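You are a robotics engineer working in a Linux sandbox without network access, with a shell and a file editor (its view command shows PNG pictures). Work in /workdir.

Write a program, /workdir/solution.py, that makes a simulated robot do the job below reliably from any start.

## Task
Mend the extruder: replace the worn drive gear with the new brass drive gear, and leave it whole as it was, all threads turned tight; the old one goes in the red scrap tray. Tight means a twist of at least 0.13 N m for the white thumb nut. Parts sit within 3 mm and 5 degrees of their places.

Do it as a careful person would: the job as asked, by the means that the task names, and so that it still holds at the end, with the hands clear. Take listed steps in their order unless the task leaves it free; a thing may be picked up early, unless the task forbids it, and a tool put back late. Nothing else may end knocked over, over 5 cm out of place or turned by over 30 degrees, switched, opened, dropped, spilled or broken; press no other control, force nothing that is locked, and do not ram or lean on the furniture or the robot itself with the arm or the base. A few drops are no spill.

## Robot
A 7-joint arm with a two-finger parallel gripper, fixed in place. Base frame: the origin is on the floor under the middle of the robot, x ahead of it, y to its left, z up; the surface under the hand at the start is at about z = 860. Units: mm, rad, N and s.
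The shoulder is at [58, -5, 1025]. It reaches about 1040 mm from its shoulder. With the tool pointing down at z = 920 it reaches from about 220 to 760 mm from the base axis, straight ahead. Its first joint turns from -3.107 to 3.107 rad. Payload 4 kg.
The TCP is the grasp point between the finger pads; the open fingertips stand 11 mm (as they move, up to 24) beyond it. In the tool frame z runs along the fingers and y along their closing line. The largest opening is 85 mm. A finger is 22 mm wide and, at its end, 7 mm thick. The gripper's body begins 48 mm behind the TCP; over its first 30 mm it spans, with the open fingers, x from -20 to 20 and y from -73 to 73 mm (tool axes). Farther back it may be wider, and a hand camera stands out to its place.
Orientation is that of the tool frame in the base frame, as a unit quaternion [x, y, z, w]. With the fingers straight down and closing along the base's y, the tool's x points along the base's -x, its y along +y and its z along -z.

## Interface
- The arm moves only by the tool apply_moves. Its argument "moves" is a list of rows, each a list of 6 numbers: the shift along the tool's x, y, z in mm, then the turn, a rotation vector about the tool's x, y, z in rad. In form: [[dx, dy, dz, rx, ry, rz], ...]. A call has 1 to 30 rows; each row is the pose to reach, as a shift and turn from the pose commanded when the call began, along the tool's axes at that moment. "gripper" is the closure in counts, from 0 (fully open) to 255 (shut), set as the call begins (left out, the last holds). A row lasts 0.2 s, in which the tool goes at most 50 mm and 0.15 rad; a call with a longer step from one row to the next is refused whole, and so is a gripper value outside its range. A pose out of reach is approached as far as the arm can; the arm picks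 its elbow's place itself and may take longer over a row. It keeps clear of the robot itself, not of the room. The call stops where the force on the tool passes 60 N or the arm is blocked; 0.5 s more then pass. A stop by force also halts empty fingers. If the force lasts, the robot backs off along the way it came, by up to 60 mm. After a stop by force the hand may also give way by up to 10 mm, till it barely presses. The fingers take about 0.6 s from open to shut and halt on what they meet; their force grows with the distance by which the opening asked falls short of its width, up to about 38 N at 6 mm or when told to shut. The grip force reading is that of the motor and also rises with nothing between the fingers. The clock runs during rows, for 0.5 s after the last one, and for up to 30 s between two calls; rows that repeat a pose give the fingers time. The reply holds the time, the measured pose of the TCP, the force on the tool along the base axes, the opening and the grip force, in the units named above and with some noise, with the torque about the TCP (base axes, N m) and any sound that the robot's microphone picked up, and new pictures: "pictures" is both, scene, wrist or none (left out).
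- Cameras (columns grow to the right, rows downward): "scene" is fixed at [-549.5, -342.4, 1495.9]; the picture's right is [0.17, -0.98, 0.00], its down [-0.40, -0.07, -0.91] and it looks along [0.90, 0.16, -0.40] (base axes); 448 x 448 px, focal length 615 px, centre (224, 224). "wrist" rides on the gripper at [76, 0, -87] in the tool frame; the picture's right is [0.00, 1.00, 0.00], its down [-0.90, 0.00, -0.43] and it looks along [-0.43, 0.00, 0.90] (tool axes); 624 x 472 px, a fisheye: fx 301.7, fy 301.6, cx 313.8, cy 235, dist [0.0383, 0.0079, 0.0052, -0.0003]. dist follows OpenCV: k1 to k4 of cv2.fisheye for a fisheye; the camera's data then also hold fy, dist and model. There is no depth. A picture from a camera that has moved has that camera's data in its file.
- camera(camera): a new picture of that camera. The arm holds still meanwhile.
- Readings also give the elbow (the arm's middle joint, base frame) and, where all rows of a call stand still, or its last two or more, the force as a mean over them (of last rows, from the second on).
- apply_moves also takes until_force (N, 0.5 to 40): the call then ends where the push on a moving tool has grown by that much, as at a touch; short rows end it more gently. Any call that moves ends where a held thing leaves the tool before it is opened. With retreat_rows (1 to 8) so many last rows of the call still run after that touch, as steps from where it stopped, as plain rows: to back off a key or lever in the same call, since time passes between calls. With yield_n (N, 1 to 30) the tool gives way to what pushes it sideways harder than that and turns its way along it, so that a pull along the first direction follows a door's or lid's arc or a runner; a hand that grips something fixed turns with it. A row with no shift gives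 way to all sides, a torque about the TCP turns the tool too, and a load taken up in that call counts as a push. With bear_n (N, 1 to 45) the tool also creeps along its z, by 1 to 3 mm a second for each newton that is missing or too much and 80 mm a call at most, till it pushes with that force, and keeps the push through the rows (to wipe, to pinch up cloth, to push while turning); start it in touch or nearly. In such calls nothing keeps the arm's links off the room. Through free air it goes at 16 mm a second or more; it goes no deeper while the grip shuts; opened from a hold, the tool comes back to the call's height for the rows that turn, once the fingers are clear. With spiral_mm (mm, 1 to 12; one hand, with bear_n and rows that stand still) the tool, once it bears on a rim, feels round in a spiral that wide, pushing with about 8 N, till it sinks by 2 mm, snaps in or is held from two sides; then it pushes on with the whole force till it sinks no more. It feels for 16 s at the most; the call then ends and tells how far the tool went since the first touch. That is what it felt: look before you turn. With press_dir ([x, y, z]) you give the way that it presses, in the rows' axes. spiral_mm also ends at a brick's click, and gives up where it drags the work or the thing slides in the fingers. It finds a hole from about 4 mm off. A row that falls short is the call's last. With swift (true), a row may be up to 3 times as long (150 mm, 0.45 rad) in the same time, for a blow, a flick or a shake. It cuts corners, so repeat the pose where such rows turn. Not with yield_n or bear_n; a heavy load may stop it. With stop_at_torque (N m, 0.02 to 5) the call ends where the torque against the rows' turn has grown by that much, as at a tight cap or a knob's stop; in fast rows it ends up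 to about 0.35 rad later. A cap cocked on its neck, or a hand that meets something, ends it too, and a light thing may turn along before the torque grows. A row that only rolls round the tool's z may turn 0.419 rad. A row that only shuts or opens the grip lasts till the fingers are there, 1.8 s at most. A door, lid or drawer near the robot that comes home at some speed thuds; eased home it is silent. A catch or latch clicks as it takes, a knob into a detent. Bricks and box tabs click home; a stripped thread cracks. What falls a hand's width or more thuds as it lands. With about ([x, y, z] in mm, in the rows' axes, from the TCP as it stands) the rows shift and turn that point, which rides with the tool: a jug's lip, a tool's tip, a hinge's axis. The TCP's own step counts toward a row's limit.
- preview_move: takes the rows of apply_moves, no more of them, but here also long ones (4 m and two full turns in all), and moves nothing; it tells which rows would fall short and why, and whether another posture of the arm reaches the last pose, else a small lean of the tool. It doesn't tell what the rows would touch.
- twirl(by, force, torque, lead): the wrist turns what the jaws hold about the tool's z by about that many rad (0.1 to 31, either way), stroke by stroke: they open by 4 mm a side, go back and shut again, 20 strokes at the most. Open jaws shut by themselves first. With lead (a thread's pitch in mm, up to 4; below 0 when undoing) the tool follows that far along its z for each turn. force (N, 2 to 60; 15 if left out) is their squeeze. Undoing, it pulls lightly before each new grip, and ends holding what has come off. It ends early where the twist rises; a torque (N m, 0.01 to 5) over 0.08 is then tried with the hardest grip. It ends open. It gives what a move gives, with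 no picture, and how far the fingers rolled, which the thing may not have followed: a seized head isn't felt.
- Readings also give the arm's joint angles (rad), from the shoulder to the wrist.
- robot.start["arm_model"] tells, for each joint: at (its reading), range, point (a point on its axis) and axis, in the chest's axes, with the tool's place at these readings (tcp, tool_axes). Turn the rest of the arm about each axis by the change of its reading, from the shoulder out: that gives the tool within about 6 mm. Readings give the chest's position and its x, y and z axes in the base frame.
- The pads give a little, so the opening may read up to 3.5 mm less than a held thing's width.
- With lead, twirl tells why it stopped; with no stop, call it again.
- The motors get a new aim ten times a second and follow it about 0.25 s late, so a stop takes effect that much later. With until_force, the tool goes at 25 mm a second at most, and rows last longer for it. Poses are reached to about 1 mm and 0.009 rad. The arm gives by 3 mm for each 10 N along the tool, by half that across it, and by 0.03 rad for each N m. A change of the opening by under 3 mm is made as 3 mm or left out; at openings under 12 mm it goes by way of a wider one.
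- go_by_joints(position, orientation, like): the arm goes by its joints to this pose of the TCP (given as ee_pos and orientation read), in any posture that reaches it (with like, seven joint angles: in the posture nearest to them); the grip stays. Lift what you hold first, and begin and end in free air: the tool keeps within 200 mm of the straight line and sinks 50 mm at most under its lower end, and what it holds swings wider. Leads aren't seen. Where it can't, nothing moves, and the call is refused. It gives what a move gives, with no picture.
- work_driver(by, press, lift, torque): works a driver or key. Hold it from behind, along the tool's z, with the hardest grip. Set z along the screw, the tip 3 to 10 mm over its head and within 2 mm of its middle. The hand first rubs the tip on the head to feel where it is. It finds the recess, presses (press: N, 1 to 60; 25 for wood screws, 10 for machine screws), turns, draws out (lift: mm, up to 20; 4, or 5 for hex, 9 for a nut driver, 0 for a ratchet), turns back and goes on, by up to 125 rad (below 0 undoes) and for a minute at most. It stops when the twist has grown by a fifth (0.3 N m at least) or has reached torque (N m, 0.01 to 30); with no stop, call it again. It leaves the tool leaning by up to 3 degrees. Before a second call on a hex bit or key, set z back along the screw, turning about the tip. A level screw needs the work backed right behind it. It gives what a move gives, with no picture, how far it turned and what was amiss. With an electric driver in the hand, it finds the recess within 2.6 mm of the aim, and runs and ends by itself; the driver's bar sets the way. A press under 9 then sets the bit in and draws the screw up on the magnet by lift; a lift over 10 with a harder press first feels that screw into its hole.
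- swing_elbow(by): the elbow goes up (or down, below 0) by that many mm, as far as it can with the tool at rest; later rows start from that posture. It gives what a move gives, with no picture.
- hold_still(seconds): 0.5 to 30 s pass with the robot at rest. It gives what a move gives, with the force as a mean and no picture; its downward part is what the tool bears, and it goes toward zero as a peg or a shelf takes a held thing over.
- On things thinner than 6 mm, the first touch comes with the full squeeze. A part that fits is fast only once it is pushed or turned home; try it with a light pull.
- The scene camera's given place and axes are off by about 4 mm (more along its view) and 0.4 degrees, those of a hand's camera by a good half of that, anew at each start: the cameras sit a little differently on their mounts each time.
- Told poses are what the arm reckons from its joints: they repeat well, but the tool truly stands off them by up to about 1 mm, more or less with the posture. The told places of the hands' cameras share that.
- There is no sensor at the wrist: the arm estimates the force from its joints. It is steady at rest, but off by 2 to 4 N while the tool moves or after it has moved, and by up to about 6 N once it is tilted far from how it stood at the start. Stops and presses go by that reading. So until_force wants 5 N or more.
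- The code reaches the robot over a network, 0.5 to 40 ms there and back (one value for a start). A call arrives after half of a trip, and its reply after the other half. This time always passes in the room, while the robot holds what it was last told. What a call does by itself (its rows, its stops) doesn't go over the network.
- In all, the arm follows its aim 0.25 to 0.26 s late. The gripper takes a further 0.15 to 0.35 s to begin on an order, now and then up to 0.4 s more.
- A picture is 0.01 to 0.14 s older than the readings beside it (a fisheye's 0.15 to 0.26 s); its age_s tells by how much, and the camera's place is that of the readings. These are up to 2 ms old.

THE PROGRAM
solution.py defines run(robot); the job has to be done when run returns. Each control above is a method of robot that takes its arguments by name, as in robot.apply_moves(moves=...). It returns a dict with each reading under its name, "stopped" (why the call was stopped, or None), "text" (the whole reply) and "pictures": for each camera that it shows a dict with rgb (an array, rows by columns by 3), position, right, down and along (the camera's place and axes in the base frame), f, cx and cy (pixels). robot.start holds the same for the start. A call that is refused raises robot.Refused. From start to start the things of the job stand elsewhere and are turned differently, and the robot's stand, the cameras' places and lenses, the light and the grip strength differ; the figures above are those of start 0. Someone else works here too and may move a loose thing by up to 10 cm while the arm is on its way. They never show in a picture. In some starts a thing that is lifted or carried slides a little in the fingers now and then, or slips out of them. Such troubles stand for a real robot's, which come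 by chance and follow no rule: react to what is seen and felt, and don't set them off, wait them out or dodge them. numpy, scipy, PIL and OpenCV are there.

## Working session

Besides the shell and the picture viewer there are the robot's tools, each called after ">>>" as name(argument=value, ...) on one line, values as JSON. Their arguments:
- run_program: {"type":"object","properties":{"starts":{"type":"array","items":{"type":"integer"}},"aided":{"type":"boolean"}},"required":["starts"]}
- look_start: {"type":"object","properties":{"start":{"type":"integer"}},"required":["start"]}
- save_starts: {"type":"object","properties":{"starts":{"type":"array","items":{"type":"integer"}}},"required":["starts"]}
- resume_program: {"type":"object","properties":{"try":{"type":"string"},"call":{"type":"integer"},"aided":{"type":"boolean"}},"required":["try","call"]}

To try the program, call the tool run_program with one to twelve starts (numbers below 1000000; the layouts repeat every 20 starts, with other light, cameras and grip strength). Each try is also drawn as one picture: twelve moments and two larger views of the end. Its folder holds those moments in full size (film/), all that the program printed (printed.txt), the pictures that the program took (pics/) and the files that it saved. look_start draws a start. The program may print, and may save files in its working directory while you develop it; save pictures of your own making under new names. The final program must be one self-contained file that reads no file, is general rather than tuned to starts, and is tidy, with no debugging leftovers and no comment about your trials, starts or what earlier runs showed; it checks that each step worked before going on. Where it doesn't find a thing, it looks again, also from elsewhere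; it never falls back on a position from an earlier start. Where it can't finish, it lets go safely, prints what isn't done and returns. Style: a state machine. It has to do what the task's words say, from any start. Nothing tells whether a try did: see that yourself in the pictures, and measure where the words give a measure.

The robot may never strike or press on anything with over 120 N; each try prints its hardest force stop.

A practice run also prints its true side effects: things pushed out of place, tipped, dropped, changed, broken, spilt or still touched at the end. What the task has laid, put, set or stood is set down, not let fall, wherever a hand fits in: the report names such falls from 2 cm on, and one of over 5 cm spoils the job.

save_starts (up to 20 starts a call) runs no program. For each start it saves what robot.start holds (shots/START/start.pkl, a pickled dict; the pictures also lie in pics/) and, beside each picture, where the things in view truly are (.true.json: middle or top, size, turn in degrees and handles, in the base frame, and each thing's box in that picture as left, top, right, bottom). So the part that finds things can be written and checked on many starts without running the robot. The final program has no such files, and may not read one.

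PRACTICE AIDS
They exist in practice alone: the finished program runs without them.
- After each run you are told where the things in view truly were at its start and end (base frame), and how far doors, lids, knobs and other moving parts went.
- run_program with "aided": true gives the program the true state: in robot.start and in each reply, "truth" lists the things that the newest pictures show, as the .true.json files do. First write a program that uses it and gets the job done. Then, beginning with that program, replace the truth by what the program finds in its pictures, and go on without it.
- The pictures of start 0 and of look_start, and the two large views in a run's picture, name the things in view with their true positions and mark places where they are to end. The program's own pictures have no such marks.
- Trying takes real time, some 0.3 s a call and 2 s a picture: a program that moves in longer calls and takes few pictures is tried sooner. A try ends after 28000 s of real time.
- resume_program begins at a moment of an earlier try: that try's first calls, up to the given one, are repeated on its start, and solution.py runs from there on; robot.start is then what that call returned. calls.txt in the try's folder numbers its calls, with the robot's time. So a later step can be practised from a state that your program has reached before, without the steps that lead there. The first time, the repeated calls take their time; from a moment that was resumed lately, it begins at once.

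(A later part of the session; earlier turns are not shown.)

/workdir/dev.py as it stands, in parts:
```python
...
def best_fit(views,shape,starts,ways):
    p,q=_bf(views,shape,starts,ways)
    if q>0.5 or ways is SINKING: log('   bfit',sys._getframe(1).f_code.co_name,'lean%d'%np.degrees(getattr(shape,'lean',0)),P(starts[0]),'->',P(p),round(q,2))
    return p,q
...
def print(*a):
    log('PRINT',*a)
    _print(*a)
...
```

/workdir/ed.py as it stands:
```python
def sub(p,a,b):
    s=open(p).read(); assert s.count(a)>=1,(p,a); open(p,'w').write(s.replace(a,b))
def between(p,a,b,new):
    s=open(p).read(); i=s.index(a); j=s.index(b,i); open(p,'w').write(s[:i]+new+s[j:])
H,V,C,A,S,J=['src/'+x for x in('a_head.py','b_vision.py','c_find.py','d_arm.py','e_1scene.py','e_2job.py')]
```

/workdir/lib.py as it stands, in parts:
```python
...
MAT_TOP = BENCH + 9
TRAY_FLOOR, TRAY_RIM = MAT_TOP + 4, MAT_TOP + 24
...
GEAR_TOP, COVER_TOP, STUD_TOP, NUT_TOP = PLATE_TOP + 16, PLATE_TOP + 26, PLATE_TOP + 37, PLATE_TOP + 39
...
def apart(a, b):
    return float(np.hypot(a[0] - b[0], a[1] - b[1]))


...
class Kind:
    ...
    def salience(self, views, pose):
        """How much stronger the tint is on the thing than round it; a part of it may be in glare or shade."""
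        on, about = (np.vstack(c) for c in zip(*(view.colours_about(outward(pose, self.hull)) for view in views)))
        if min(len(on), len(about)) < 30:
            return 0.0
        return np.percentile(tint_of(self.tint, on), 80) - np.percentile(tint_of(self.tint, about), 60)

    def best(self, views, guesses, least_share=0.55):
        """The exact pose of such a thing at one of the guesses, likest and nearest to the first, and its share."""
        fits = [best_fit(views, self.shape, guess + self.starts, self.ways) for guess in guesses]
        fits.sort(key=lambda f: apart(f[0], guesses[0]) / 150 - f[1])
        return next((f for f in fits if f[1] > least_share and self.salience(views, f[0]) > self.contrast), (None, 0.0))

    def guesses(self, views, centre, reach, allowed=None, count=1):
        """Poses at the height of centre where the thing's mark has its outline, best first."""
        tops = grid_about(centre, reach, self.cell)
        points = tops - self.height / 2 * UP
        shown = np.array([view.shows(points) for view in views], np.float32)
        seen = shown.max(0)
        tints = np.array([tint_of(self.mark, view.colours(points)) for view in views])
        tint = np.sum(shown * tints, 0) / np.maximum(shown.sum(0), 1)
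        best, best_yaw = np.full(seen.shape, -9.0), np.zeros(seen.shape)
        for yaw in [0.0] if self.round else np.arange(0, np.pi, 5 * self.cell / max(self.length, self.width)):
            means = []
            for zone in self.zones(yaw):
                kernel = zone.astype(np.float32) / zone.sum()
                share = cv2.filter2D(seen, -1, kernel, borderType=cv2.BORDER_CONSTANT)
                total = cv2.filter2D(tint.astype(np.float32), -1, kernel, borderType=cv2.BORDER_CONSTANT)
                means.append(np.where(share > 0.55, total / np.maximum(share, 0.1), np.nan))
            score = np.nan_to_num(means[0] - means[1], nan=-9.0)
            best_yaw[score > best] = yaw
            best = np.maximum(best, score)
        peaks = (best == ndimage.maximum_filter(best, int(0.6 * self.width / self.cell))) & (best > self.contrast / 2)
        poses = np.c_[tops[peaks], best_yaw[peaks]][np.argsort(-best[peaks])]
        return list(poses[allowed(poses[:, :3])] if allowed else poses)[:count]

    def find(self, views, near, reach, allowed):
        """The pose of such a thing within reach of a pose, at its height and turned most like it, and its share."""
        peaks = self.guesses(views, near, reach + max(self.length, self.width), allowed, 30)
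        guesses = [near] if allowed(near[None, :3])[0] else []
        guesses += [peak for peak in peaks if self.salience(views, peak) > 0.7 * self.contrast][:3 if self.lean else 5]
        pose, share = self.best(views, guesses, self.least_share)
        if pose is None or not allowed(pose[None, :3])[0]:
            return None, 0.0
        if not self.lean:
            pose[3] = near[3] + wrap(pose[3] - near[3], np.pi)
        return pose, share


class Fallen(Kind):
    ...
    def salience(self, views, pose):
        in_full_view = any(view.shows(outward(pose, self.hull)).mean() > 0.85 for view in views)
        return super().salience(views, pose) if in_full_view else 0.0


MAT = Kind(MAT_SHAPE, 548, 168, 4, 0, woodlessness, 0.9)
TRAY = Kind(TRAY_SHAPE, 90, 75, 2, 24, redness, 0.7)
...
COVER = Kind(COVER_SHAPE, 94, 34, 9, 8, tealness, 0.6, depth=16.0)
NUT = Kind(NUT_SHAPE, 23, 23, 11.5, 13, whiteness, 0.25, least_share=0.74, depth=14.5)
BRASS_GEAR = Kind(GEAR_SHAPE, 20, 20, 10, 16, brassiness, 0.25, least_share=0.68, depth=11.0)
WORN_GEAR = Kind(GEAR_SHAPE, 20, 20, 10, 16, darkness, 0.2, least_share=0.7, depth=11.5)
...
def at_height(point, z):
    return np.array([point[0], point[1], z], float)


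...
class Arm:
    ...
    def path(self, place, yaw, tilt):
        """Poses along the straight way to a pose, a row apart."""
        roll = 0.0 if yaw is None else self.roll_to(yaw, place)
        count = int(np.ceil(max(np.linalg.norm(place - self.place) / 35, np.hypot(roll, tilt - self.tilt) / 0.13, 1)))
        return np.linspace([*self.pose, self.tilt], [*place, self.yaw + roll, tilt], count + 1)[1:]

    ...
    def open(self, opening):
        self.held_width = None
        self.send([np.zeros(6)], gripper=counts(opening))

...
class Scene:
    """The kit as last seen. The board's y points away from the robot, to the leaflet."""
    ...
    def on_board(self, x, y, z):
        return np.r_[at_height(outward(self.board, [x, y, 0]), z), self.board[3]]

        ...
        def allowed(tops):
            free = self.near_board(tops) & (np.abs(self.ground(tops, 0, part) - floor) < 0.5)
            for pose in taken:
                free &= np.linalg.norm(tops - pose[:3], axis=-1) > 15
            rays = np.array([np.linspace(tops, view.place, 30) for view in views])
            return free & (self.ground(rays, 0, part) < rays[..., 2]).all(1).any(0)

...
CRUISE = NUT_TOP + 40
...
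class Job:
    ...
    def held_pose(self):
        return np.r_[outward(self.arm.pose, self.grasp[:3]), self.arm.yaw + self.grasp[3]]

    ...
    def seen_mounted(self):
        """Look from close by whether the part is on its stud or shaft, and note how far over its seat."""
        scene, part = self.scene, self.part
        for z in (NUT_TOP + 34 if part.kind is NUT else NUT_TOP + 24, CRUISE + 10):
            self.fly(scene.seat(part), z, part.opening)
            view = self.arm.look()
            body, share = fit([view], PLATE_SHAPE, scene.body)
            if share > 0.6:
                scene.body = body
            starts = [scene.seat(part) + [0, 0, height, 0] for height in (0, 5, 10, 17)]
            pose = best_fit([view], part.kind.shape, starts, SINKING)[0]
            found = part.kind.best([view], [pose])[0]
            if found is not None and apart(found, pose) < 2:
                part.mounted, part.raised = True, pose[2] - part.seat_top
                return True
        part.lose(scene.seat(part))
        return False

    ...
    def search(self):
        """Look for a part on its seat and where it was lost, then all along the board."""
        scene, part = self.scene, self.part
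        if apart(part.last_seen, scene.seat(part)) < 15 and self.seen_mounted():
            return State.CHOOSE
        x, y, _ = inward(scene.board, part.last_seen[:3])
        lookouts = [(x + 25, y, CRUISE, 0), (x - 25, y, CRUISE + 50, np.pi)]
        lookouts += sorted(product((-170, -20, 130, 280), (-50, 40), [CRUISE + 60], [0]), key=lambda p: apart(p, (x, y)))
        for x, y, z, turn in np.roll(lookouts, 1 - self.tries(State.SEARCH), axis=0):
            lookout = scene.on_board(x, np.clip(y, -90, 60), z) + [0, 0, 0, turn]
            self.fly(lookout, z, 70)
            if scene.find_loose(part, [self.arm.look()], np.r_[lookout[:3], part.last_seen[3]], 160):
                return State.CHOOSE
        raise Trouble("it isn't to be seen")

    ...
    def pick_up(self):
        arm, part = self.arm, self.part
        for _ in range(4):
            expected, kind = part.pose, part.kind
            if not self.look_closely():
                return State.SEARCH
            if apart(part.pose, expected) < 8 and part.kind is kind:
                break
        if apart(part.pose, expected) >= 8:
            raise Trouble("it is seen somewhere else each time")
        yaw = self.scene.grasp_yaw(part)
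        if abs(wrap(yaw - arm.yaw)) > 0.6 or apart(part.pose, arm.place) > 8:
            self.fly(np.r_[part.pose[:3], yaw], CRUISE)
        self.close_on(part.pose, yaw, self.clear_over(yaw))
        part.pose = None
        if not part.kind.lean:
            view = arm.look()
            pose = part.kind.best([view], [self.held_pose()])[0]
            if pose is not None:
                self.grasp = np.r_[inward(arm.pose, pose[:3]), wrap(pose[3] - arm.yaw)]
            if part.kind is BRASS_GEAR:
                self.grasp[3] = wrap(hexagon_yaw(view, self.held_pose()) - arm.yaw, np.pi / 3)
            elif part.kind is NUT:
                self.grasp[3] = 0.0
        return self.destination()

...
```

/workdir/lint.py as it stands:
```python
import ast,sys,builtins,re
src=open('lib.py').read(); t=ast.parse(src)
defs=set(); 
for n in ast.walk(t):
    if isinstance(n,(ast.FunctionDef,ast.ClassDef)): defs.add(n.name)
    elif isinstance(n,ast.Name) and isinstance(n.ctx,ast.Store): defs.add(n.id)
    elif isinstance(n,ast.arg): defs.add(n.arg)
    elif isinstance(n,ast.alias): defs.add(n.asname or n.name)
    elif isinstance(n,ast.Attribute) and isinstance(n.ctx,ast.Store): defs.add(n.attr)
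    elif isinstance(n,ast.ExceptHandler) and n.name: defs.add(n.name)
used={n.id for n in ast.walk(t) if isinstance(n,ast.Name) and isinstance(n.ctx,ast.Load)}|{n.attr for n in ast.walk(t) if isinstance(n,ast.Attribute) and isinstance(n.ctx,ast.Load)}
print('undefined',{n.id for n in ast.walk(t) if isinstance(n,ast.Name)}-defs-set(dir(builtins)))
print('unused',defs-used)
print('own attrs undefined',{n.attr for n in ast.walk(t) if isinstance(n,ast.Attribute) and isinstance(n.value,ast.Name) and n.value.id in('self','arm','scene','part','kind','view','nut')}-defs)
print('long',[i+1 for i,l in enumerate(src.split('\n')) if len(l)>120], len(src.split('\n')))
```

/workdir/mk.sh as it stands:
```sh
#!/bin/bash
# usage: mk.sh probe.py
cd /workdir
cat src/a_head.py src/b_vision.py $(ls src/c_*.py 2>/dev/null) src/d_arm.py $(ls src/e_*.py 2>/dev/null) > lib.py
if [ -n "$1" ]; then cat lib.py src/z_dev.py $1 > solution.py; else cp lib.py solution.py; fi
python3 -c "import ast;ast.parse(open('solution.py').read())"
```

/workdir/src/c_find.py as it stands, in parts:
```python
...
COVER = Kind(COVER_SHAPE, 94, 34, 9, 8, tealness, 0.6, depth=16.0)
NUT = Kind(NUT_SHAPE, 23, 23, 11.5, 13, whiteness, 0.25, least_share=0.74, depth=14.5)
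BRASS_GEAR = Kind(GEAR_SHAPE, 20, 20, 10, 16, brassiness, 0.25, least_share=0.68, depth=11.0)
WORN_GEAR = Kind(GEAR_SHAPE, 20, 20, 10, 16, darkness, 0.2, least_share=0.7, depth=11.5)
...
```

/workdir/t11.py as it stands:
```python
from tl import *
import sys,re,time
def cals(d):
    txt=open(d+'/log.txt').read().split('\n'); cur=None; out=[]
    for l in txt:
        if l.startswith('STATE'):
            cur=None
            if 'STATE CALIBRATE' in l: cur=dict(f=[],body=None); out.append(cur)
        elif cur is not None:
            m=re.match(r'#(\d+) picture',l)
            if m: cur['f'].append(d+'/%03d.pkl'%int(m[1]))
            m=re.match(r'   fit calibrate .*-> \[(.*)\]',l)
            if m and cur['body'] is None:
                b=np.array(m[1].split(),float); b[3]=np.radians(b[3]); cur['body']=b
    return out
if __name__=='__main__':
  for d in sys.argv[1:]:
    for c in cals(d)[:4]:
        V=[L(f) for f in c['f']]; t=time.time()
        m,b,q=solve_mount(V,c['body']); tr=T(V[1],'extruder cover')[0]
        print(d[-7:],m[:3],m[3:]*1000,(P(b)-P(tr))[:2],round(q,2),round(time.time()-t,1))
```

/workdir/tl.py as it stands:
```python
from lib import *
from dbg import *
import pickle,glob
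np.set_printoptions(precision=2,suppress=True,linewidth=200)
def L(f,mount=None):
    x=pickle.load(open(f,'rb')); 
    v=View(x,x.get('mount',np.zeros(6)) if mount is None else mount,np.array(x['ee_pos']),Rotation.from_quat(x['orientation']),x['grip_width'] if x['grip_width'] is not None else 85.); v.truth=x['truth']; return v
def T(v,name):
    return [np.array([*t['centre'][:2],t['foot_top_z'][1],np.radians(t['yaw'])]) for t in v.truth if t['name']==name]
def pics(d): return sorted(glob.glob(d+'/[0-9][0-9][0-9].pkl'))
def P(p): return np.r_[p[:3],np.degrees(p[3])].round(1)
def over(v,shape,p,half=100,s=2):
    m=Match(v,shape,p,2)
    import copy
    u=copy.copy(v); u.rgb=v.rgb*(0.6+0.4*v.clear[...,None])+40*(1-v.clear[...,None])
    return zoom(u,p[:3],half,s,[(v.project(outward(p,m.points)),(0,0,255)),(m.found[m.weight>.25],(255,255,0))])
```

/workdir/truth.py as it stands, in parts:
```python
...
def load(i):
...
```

```bash
cd /workdir && cat > e7.py <<'E'
from ed import *
between(C,'    def best(self','    def guesses(self','''    def measure(self, views, guess, least_share=0.55):
        """The exact pose of such a thing at about a pose, or None, and its share."""
        pose, share = best_fit(views, self.shape, guess + self.starts, self.ways)
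        return (pose, share) if share > least_share and self.salience(views, pose) > self.contrast else (None, 0.0)

''')
between(C,'        pose, share = self.best(views, guesses, self.least_share)','        if not self.lean:\n            pose[3]','''        found = [self.measure(views, guess, self.least_share) for guess in guesses]
        found = [(pose, share) for pose, share in found if share and allowed(pose[None, :3])[0]]
        if not found:
            return None, 0.0
        pose, share = max(found, key=lambda f: f[1] - apart(f[0], near) / 300)
''')
sub(J,'part.kind.best([view], [pose])[0]','part.kind.measure([view], pose)[0]')
sub(J,'part.kind.best([view], [self.held_pose()])[0]','part.kind.measure([view], self.held_pose())[0]')
sub(J,'''        lookouts += sorted(product((-170, -20, 130, 280), (-50, 40), [CRUISE + 60], [0]), key=lambda p: apart(p, (x, y)))
''','''        along = sorted(product((-170, -20, 130, 280), (-50, 40)), key=lambda place: apart(place, (x, y)))
        lookouts += [(*place, CRUISE + 60, 0) for place in along]
''')
E
python3 e7.py && sed -i "s/if q>0.5 or ways is SINKING/if q>0.5 or ways is SINKING/" dev.py && ./mk.sh && python3 lint.py && cat > t30.py <<'E'
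# mounted / held / tray / cover checks on earlier full runs: share and salience at the true pose
from t19 import *
from collections import defaultdict
def work(d):
    out=[]
    states=sorted((int(f.split('_')[-1][:-4]),f) for f in glob.glob(d+'/state_*'))
    for f in pics(d):
        n=int(os.path.basename(f)[:-4]); st=[g for k,g in states if k<n and k>0]
        if not st: continue
        st=pickle.load(open(st[-1],'rb'))
        if st['part'] is None or st['scene']['tray'] is None: continue
        v=L(f)
        key='nut' if st['part']<2 else ['','','cover','worn','brass'][st['part']]
        for t in v.truth:
            for name,k in (('nut',NUT),('cover',COVER),('worn',WORN_GEAR),('brass',BRASS_GEAR),('tray',TRAY)):
                if name in t['name'] and (name==key or name=='tray' and st['state']=='SCRAP') and t['tilt']<5 and apart(t['centre'],v.tcp)<12:
                    p=np.array([*t['centre'][:2],t['foot_top_z'][1],np.radians(t['yaw'])])
                    if name=='tray': p[2]=TRAY_RIM
                    q,s=best_fit([v],k.shape,p+k.starts,k.ways)
                    held=v.tcp[2]-p[2]<20
                    out.append((name,'held' if held else 'mounted' if p[2]>925 else 'loose',st['state'],f,s,k.salience([v],q),apart(p,q)))
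    return out
if __name__=='__main__':
    with Pool(2) as p: R=sum(p.map(work,sys.argv[1:],1),[])
    G=defaultdict(list)
    for r in R: G[r[:3]].append(r)
    q=lambda x:np.nanpercentile(x,[0,10,50,100]).round(2)
    for k in sorted(G): print(k,len(G[k]),'share',q([r[4] for r in G[k]]),'sal',q([r[5] for r in G[k]]),'off',q([r[6] for r in G[k]]),min(G[k],key=lambda r:r[5])[3][5:])
E
time OMP_NUM_THREADS=1 python3 t30.py runs/016_start* runs/017_start* runs/020_start* runs/018_start*
```

```text
undefined set()
unused {'choose', 'unscrew', 'screw_down', 'search', 'inspect', 'turn_up', 'tighten', 'recover', 'calibrate', 'survey', 'pick_up', 'put_on', 'lift_off', 'scrap', '_', 'give_up'}
own attrs undefined set()
long [] 1386multiprocessing.pool.RemoteTraceback: 
"""
Traceback (most recent call last):
  File "/workdir/t30.py", line 16, in work
    if name in t['name'] and (name==key or name=='tray' and st['state']=='SCRAP') and t['tilt']<5 and apart(t['centre'],v.tcp)<12:
                                                                                      ~^^^^^^^^
KeyError: 'tilt'
"""

The above exception was the direct cause of the following exception:

Traceback (most recent call last):
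  File "/workdir/t30.py", line 24, in <module>
    with Pool(2) as p: R=sum(p.map(work,sys.argv[1:],1),[])
                             ~~~~~^^^^^^^^^^^^^^^^^^^^^
KeyError: 'tilt'

real	0m17.422s
user	0m31.724s
sys	0m0.479s
```

```bash
cd /workdir && sed -i "s/t\['tilt'\]<5/t.get('tilt',0)<5/" t30.py && time OMP_NUM_THREADS=1 python3 t30.py runs/016_start* runs/017_start* runs/020_start* runs/018_start*
```

```text
multiprocessing.pool.RemoteTraceback: 
"""
Traceback (most recent call last):
  File "/workdir/t30.py", line 16, in work
    if name in t['name'] and (name==key or name=='tray' and st['state']=='SCRAP') and t.get('tilt',0)<5 and apart(t['centre'],v.tcp)<12:
                                                                                                                  ~^^^^^^^^^^
KeyError: 'centre'
"""

The above exception was the direct cause of the following exception:

Traceback (most recent call last):
  File "/workdir/t30.py", line 24, in <module>
    with Pool(2) as p: R=sum(p.map(work,sys.argv[1:],1),[])
                             ~~~~~^^^^^^^^^^^^^^^^^^^^^
KeyError: 'centre'

real	0m14.954s
user	0m28.500s
sys	0m0.369s
```

```bash
cd /workdir && sed -i "s/if name in t\['name'\] and (name/if 'centre' in t and name in t['name'] and (name/" t30.py && time OMP_NUM_THREADS=1 python3 t30.py runs/016_start* runs/017_start* runs/020_start* runs/018_start*
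```

```text
('brass', 'held', 'PICK_UP') 42 share [0.71 0.76 0.8  1.  ] sal [0.35 0.97 1.   1.  ] off [0.13 0.41 0.88 1.96] 017_start47/110.pkl
('brass', 'held', 'PUT_ON') 9 share [0.88 0.88 0.91 0.96] sal [0.27 0.59 0.88 1.  ] off [0.31 0.31 0.61 1.43] 020_start54/435.pkl
('brass', 'loose', 'PARK') 16 share [0.79 0.82 0.89 0.95] sal [1. 1. 1. 1.] off [0.7  0.71 0.92 1.84] 017_start26/078.pkl
('brass', 'loose', 'PICK_UP') 47 share [0.71 0.78 0.89 1.  ] sal [0.43 0.92 1.   1.  ] off [0.08 0.26 0.72 1.86] 018_start45/193.pkl
('brass', 'mounted', 'PUT_ON') 9 share [0.69 0.7  0.73 0.77] sal [0.72 0.74 0.91 1.  ] off [0.43 0.53 0.76 1.37] 016_start1/212.pkl
('cover', 'held', 'PICK_UP') 6 share [0.9  0.9  0.92 0.99] sal [1. 1. 1. 1.] off [0.13 0.39 0.87 1.41] 016_start1/222.pkl
('cover', 'held', 'PUT_ON') 12 share [0.78 0.8  0.88 0.97] sal [1. 1. 1. 1.] off [0.2  0.48 0.88 1.63] 016_start1/229.pkl
('cover', 'loose', 'PARK') 14 share [0.88 0.9  0.92 0.96] sal [1. 1. 1. 1.] off [0.44 0.52 0.76 1.09] 016_start1/162.pkl
('cover', 'loose', 'PICK_UP') 6 share [0.91 0.92 0.94 0.99] sal [1. 1. 1. 1.] off [0.22 0.45 0.85 1.37] 016_start1/217.pkl
('cover', 'mounted', 'PUT_ON') 6 share [0.83 0.83 0.83 0.86] sal [1. 1. 1. 1.] off [0.14 0.35 0.58 1.22] 016_start1/244.pkl
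('cover', 'mounted', 'SEARCH') 4 share [0.84 0.84 0.85 0.88] sal [1. 1. 1. 1.] off [0.08 0.36 1.02 1.04] 020_start50/397.pkl
('nut', 'held', 'PICK_UP') 42 share [0.79 0.83 0.91 1.  ] sal [0.46 0.63 1.05 1.91] off [0.19 0.34 0.88 2.16] 016_start35/239.pkl
('nut', 'held', 'PUT_ON') 12 share [0.62 0.68 0.72 0.87] sal [0.16 0.25 0.77 2.15] off [0.34 0.38 0.53 1.48] 016_start23/338.pkl
('nut', 'loose', 'PARK') 45 share [0.87 0.95 0.97 0.99] sal [0.5  0.59 0.9  1.34] off [0.14 0.42 0.83 2.3 ] 016_start1/142.pkl
('nut', 'loose', 'PICK_UP') 44 share [0.9  0.93 0.96 0.99] sal [0.53 0.61 0.85 1.4 ] off [0.15 0.38 0.87 2.17] 017_start47/082.pkl
('nut', 'mounted', 'SCREW_DOWN') 12 share [0.86 0.86 0.91 0.94] sal [0.41 0.45 0.65 1.33] off [0.12 0.31 0.81 1.51] 016_start1/341.pkl
('nut', 'mounted', 'SEARCH') 2 share [0.87 0.87 0.87 0.88] sal [1.03 1.04 1.07 1.11] off [0.61 0.66 0.88 1.16] 020_start54/057.pkl
('nut', 'mounted', 'UNSCREW') 46 share [0.79 0.85 0.89 0.98] sal [0.3  0.47 0.95 1.27] off [0.23 0.35 0.82 1.71] 017_start47/037.pkl
('tray', 'loose', 'SCRAP') 27 share [0.88 0.9  0.97 1.  ] sal [1. 1. 1. 1.] off [0.13 0.28 0.91 2.28] 016_start1/179.pkl
('worn', 'held', 'PICK_UP') 1 share [0.85 0.85 0.85 0.85] sal [1.53 1.53 1.53 1.53] off [0.47 0.47 0.47 0.47] 016_start32/185.pkl
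('worn', 'held', 'SCRAP') 7 share [0.7  0.71 0.72 0.88] sal [2.02 2.27 2.64 2.94] off [0.26 0.36 0.62 1.6 ] 016_start32/155.pkl
('worn', 'loose', 'PARK') 1 share [0.86 0.86 0.86 0.86] sal [0.82 0.82 0.82 0.82] off [1.1 1.1 1.1 1.1] 016_start32/174.pkl
('worn', 'loose', 'PICK_UP') 1 share [0.79 0.79 0.79 0.79] sal [0.92 0.92 0.92 0.92] off [0.96 0.96 0.96 0.96] 016_start32/177.pkl
('worn', 'loose', 'SCRAP') 6 share [0.85 0.86 0.89 0.98] sal [1.28 1.38 1.68 1.94] off [0.31 0.34 0.58 1.49] 016_start20/125.pkl
('worn', 'mounted', 'SEARCH') 5 share [0.5  0.5  0.54 0.59] sal [0.83 0.85 1.17 1.36] off [0.59 0.62 0.93 1.47] 020_start53/269.pkl
real	0m22.140s
user	0m41.609s
sys	0m0.965s
```

```bash
cd /workdir && sed -i 's/whiteness, 0.25, least_share=0.74/whiteness, 0.15, least_share=0.74/; s/brassiness, 0.25, least_share=0.68/brassiness, 0.2, least_share=0.68/; s/def measure(self, views, guess, least_share=0.55)/def measure(self, views, guess, least_share=0.5)/' src/c_find.py && cat src/z_dev.py && cat t13.py | head -50 && ./mk.sh
```

```text
# ======== DEV ONLY
import pickle, time, sys
LOG=open('log.txt','w')
np.set_printoptions(precision=2,suppress=True,linewidth=200)
import builtins
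def log(*a): builtins.print(*a,file=LOG,flush=True)
class Proxy:
    def __init__(s,r): s._r=r; s.start=r.start; s.Refused=r.Refused; s.n=0; s.last=r.start; s.truth=r.start.get('truth'); s.mount=lambda:np.zeros(6); s.tag=''
    def tr(s,*names):
        for t in s.truth or []:
            if any(n in t['name'] for n in names): log('   T',t['name'],t.get('centre'),t.get('yaw'),t.get('tilt'),t.get('foot_top_z'))
    def T(s,name): return [np.array([*t['centre'][:2],t['foot_top_z'][1],np.radians(t['yaw'])]) for t in s.truth if t['name']==name]
    def __getattr__(s,name):
        f=getattr(s._r,name)
        def call(**kw):
            try: r=f(**kw)
            except s.Refused as e:
                log('REFUSED',name,e); raise
            s.n+=1
            o={k:v for k,v in kw.items() if k!='moves'}
            if 'moves' in kw: o['n']=len(kw['moves']); o['end']=[round(x,2) for x in kw['moves'][-1]]
            if name=='camera':
                d=dict(r['pictures'][kw['camera']]); s.truth=r.get('truth')
                d.update(ee_pos=s.last['ee_pos'],orientation=s.last['orientation'],truth=s.truth,grip_width=s.last['grip_width'],mount=s.mount())
                pickle.dump(d,open('%03d.pkl'%s.n,'wb')); log('#%d picture'%s.n); return r
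            if 'ee_pos' not in r: log('#%d'%s.n,name,r['text'][:300].replace('\n',' ; ')); return r
            s.last=r
            e=(Rotation.from_quat(r['orientation'])*FINGERS_DOWN.inv()).as_euler('ZYX')
            L=[l for l in r['text'].split('\n') if not l.startswith(('chest','elbow','orientation','joint','t:','ee_pos','force','mean f','ft_t','grip_'))]
            log('#%d'%s.n,name.replace('apply_moves','mv').replace('hold_still','hold'),str(o).replace("'",'').replace(' ','') if name!='hold_still' else '','| t',r['t'],'p',r['ee_pos'],'ypr',np.degrees(e).round(1),'F',r.get('mean force',r['force']),'Tz',r['ft_torque'][2],'w',r['grip_width'],r['grip_force'],'q37',r['joint angles'][2],r['joint angles'][6],' ; '.join(L))
            return r
        return call
from t11 import *
for d in sys.argv[1:]:
    f=pics(d)
    for c in cals(d)[:4]:
        k=f.index(c['f'][0]); 
        V=[L(x) for x in f[k-4:k]+c['f']]; t=time.time()
        m,b,q=solve_mount(V[1:],c['body']); V[0].correct(m)
        pl=np.mean(Match(V[5], PLATE_SHAPE, b, 2).agrees(b))
        tr=lambda n:[t for v in V for t in T(v,n)][0]
        sc=Scene(); sc.board=tr('extruder kit board'); sc.board[2]=869; sc.body=b
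        sc.tray=TRAY.find(V[1:4], sc.on_board(0, 0, TRAY_RIM), 300, sc.near_board)[0]
        sc.find_loose(sc.brass, V[1:4], sc.board, 300)
        sc.note_clutter(V[:4])
        print(d[-7:],round(q,2),round(pl,2),round(apart(sc.tray,tr('scrap tray')),1),round(apart(sc.brass.pose,tr('brass drive gear')),1),round(time.time()-t,1),end=' ')
        if c['f']==cals(d)[0]['f']:
          for part in (*sc.nuts,sc.cover):
            part.mounted=False; p=sc.parking_place(part); part.pose=p-[0,0,part.depth,0]; print(inward(sc.board,p[:3])[:2].round(),round(np.degrees(p[3]-sc.board[3])),end=' ')
          t=time.time(); p=sc.tilting_place(sc.brass,STEEPEST); print('tilt',inward(sc.board,p[:3]).round(),round(np.degrees(p[3]-sc.board[3])),round(time.time()-t,1),end='')
        print()
```

```bash
cd /workdir && cat > t31.py <<'E'
from t11 import *
for d in sys.argv[1:]:
    f=pics(d); V=[L(x,np.zeros(6)) for x in f[:4]]
    tr=lambda n:[t for v in V for t in T(v,n)][0]
    B=tr('extruder kit board')
    g=MAT.guesses(V[:1],at_height(V[0].tcp,MAT_TOP),480)
    sc=Scene(); sc.board=B.copy(); sc.board[2]=869
    c=COVER.guesses(V[-2:],sc.on_board(0,0,COVER_TOP-4),330,sc.over_board)
    cv=[t for v in V for t in v.truth if 'cover' in t['name']][0]
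    print(d[-7:],[round(apart(x,B),1) for x in g],[round(apart(x,cv['centre']),1) for x in c])
E
OMP_NUM_THREADS=1 python3 t31.py runs/016_start* runs/017_start4* ; OMP_NUM_THREADS=1 python3 t13.py runs/016_start* runs/017_start4* runs/020*
```

```text
_start1 [1.7] [0.7]
start20 [6.0] [3.3]
start23 [4.8] [3.3]
start26 [4.6] [2.6]
start32 [1.7] [1.6]
start35 [3.0] [0.9]
start38 [11.2] [1.7]
_start4 [2.6] [4.6]
start40 [0.7] [0.4]
start41 [4.9] [1.7]
start42 [4.4] [2.1]
start43 [1.7] [1.0]
start47 [3.7] [2.3]
start49 [3.6] [1.2]
_start1 0.74 0.79 1.2 0.6 2.2 [-68.   0.] 0 [113.  45.] 0 [-74. -62.] 0 tilt [-187.  -40.   18.] -90 2.3
_start1 0.73 0.77 1.1 0.4 2.2 
_start1 0.73 0.79 0.8 0.4 2.2 
start20 0.75 0.82 2.5 1.4 2.6 [-17.  51.] 0 [-192.  -34.] 0 [ -6. -62.] 0 tilt [107.  28.  18.] -120 2.7
start23 0.71 0.7 0.7 1.9 2.2 [-136.   -5.] 0 [ 46. -21.] 0 [72. 42.] 180 tilt [-186.  -35.   18.] -90 2.3
start23 0.72 0.76 0.4 1.7 2.1 
start23 0.71 0.78 0.7 1.9 2.1 
start23 0.7 0.77 0.0 1.6 2.1 
start26 0.74 0.76 0.8 0.6 2.0 [-102.   57.] 0 [-107.   -6.] 0 [-96. -62.] 0 tilt [-209.  -40.   18.] -90 2.3
start26 0.74 0.82 1.2 0.4 1.9 
start26 0.74 0.81 1.1 1.0 2.0 
start32 0.75 0.82 1.2 0.8 2.0 [-107.   -8.] 0 [67. 24.] 0 [-203.  -26.] 0 tilt [142. -48.  18.] -150 6.1
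start32 0.74 0.83 1.3 1.0 2.5 
start35 0.75 0.81 1.5 0.5 2.9 [-6. 17.] 0 [-197.  -32.] 0 [68. 12.] 0 tilt [ 57. -44.  18.] -120 5.6
start35 0.75 0.8 0.9 0.2 2.3 
start38 0.76 0.8 1.1 0.6 2.4 [-6. 28.] 0 [  6. -62.] 0 [68. 23.] 0 tilt [-221.  -40.   18.] -90 2.1
start38 0.77 0.83 0.7 0.3 2.2 
start38 0.56 0.07 1.0 0.5 3.1 
start38 0.56 0.09 1.3 0.8 2.9 
_start4 0.76 0.8 0.6 1.6 2.3 [-13.  56.] 0 [-16. -29.] 0 [62. 19.] 0 tilt [-208.  -36.   18.] -90 3.1
start40 0.75 0.83 0.5 1.0 2.3 [-192.  -34.] 0 [-11. -34.] 0 [57. 11.] 0 tilt [ 91. -45.  18.] -120 6.3
start41 0.73 0.82 1.7 1.0 2.2 [-68.   0.] 0 [113.  45.] 0 [-74. -62.] 0 tilt [-187.  -40.   18.] -90 3.6
start42 0.75 0.78 1.4 0.6 8.8 [-79.   0.] 0 [102.  34.] 0 [-119.  -51.] 0 tilt [-232.  -28.   18.] -90 3.4
start43 0.74 0.82 1.7 2.6 2.2 [-136.   -2.] 0 [ 46. -22.] 0 [73. 41.] 180 tilt [-186.  -32.   18.] -90 2.9
start47 0.74 0.81 0.8 0.5 2.4 [ 5. 17.] 0 [-10. -57.] 0 [79. 13.] 0 tilt [-197.  -32.   18.] -90 2.8
start49 0.76 0.83 0.2 0.4 2.7 [-12. -34.] 0 [-5. 40.] 0 [68. 21.] 0 tilt [-210.  -36.   18.] -90 1.8
start50 0.73 0.74 2.0 0.9 2.5 [-124.  -11.] 0 [-130.   51.] 0 [ 51. -62.] 0 tilt [-175.  -40.   18.] -120 3.0
start51 0.76 0.83 2.0 0.6 2.6 [-5. 17.] 0 [ -8. -62.] 0 [69. 20.] 0 tilt [-228.  -37.   18.] -90 2.4
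start53 0.75 0.83 0.3 1.3 2.7 [ -5. -17.] 0 [15. 51.] 0 [ 30. -61.] 0 tilt [-197.  -35.   18.] -90 3.1
start54 0.74 0.82 1.7 0.5 2.4 [-119.    2.] 0 [ 63. -15.] 0 [-203.  -30.] 0 tilt [120. -47.  18.] -120 3.2
```

```bash
cd /workdir && ./mk.sh dev.py && rm -rf src_v3 && cp -r src src_v3
```

```text
(no output)
```

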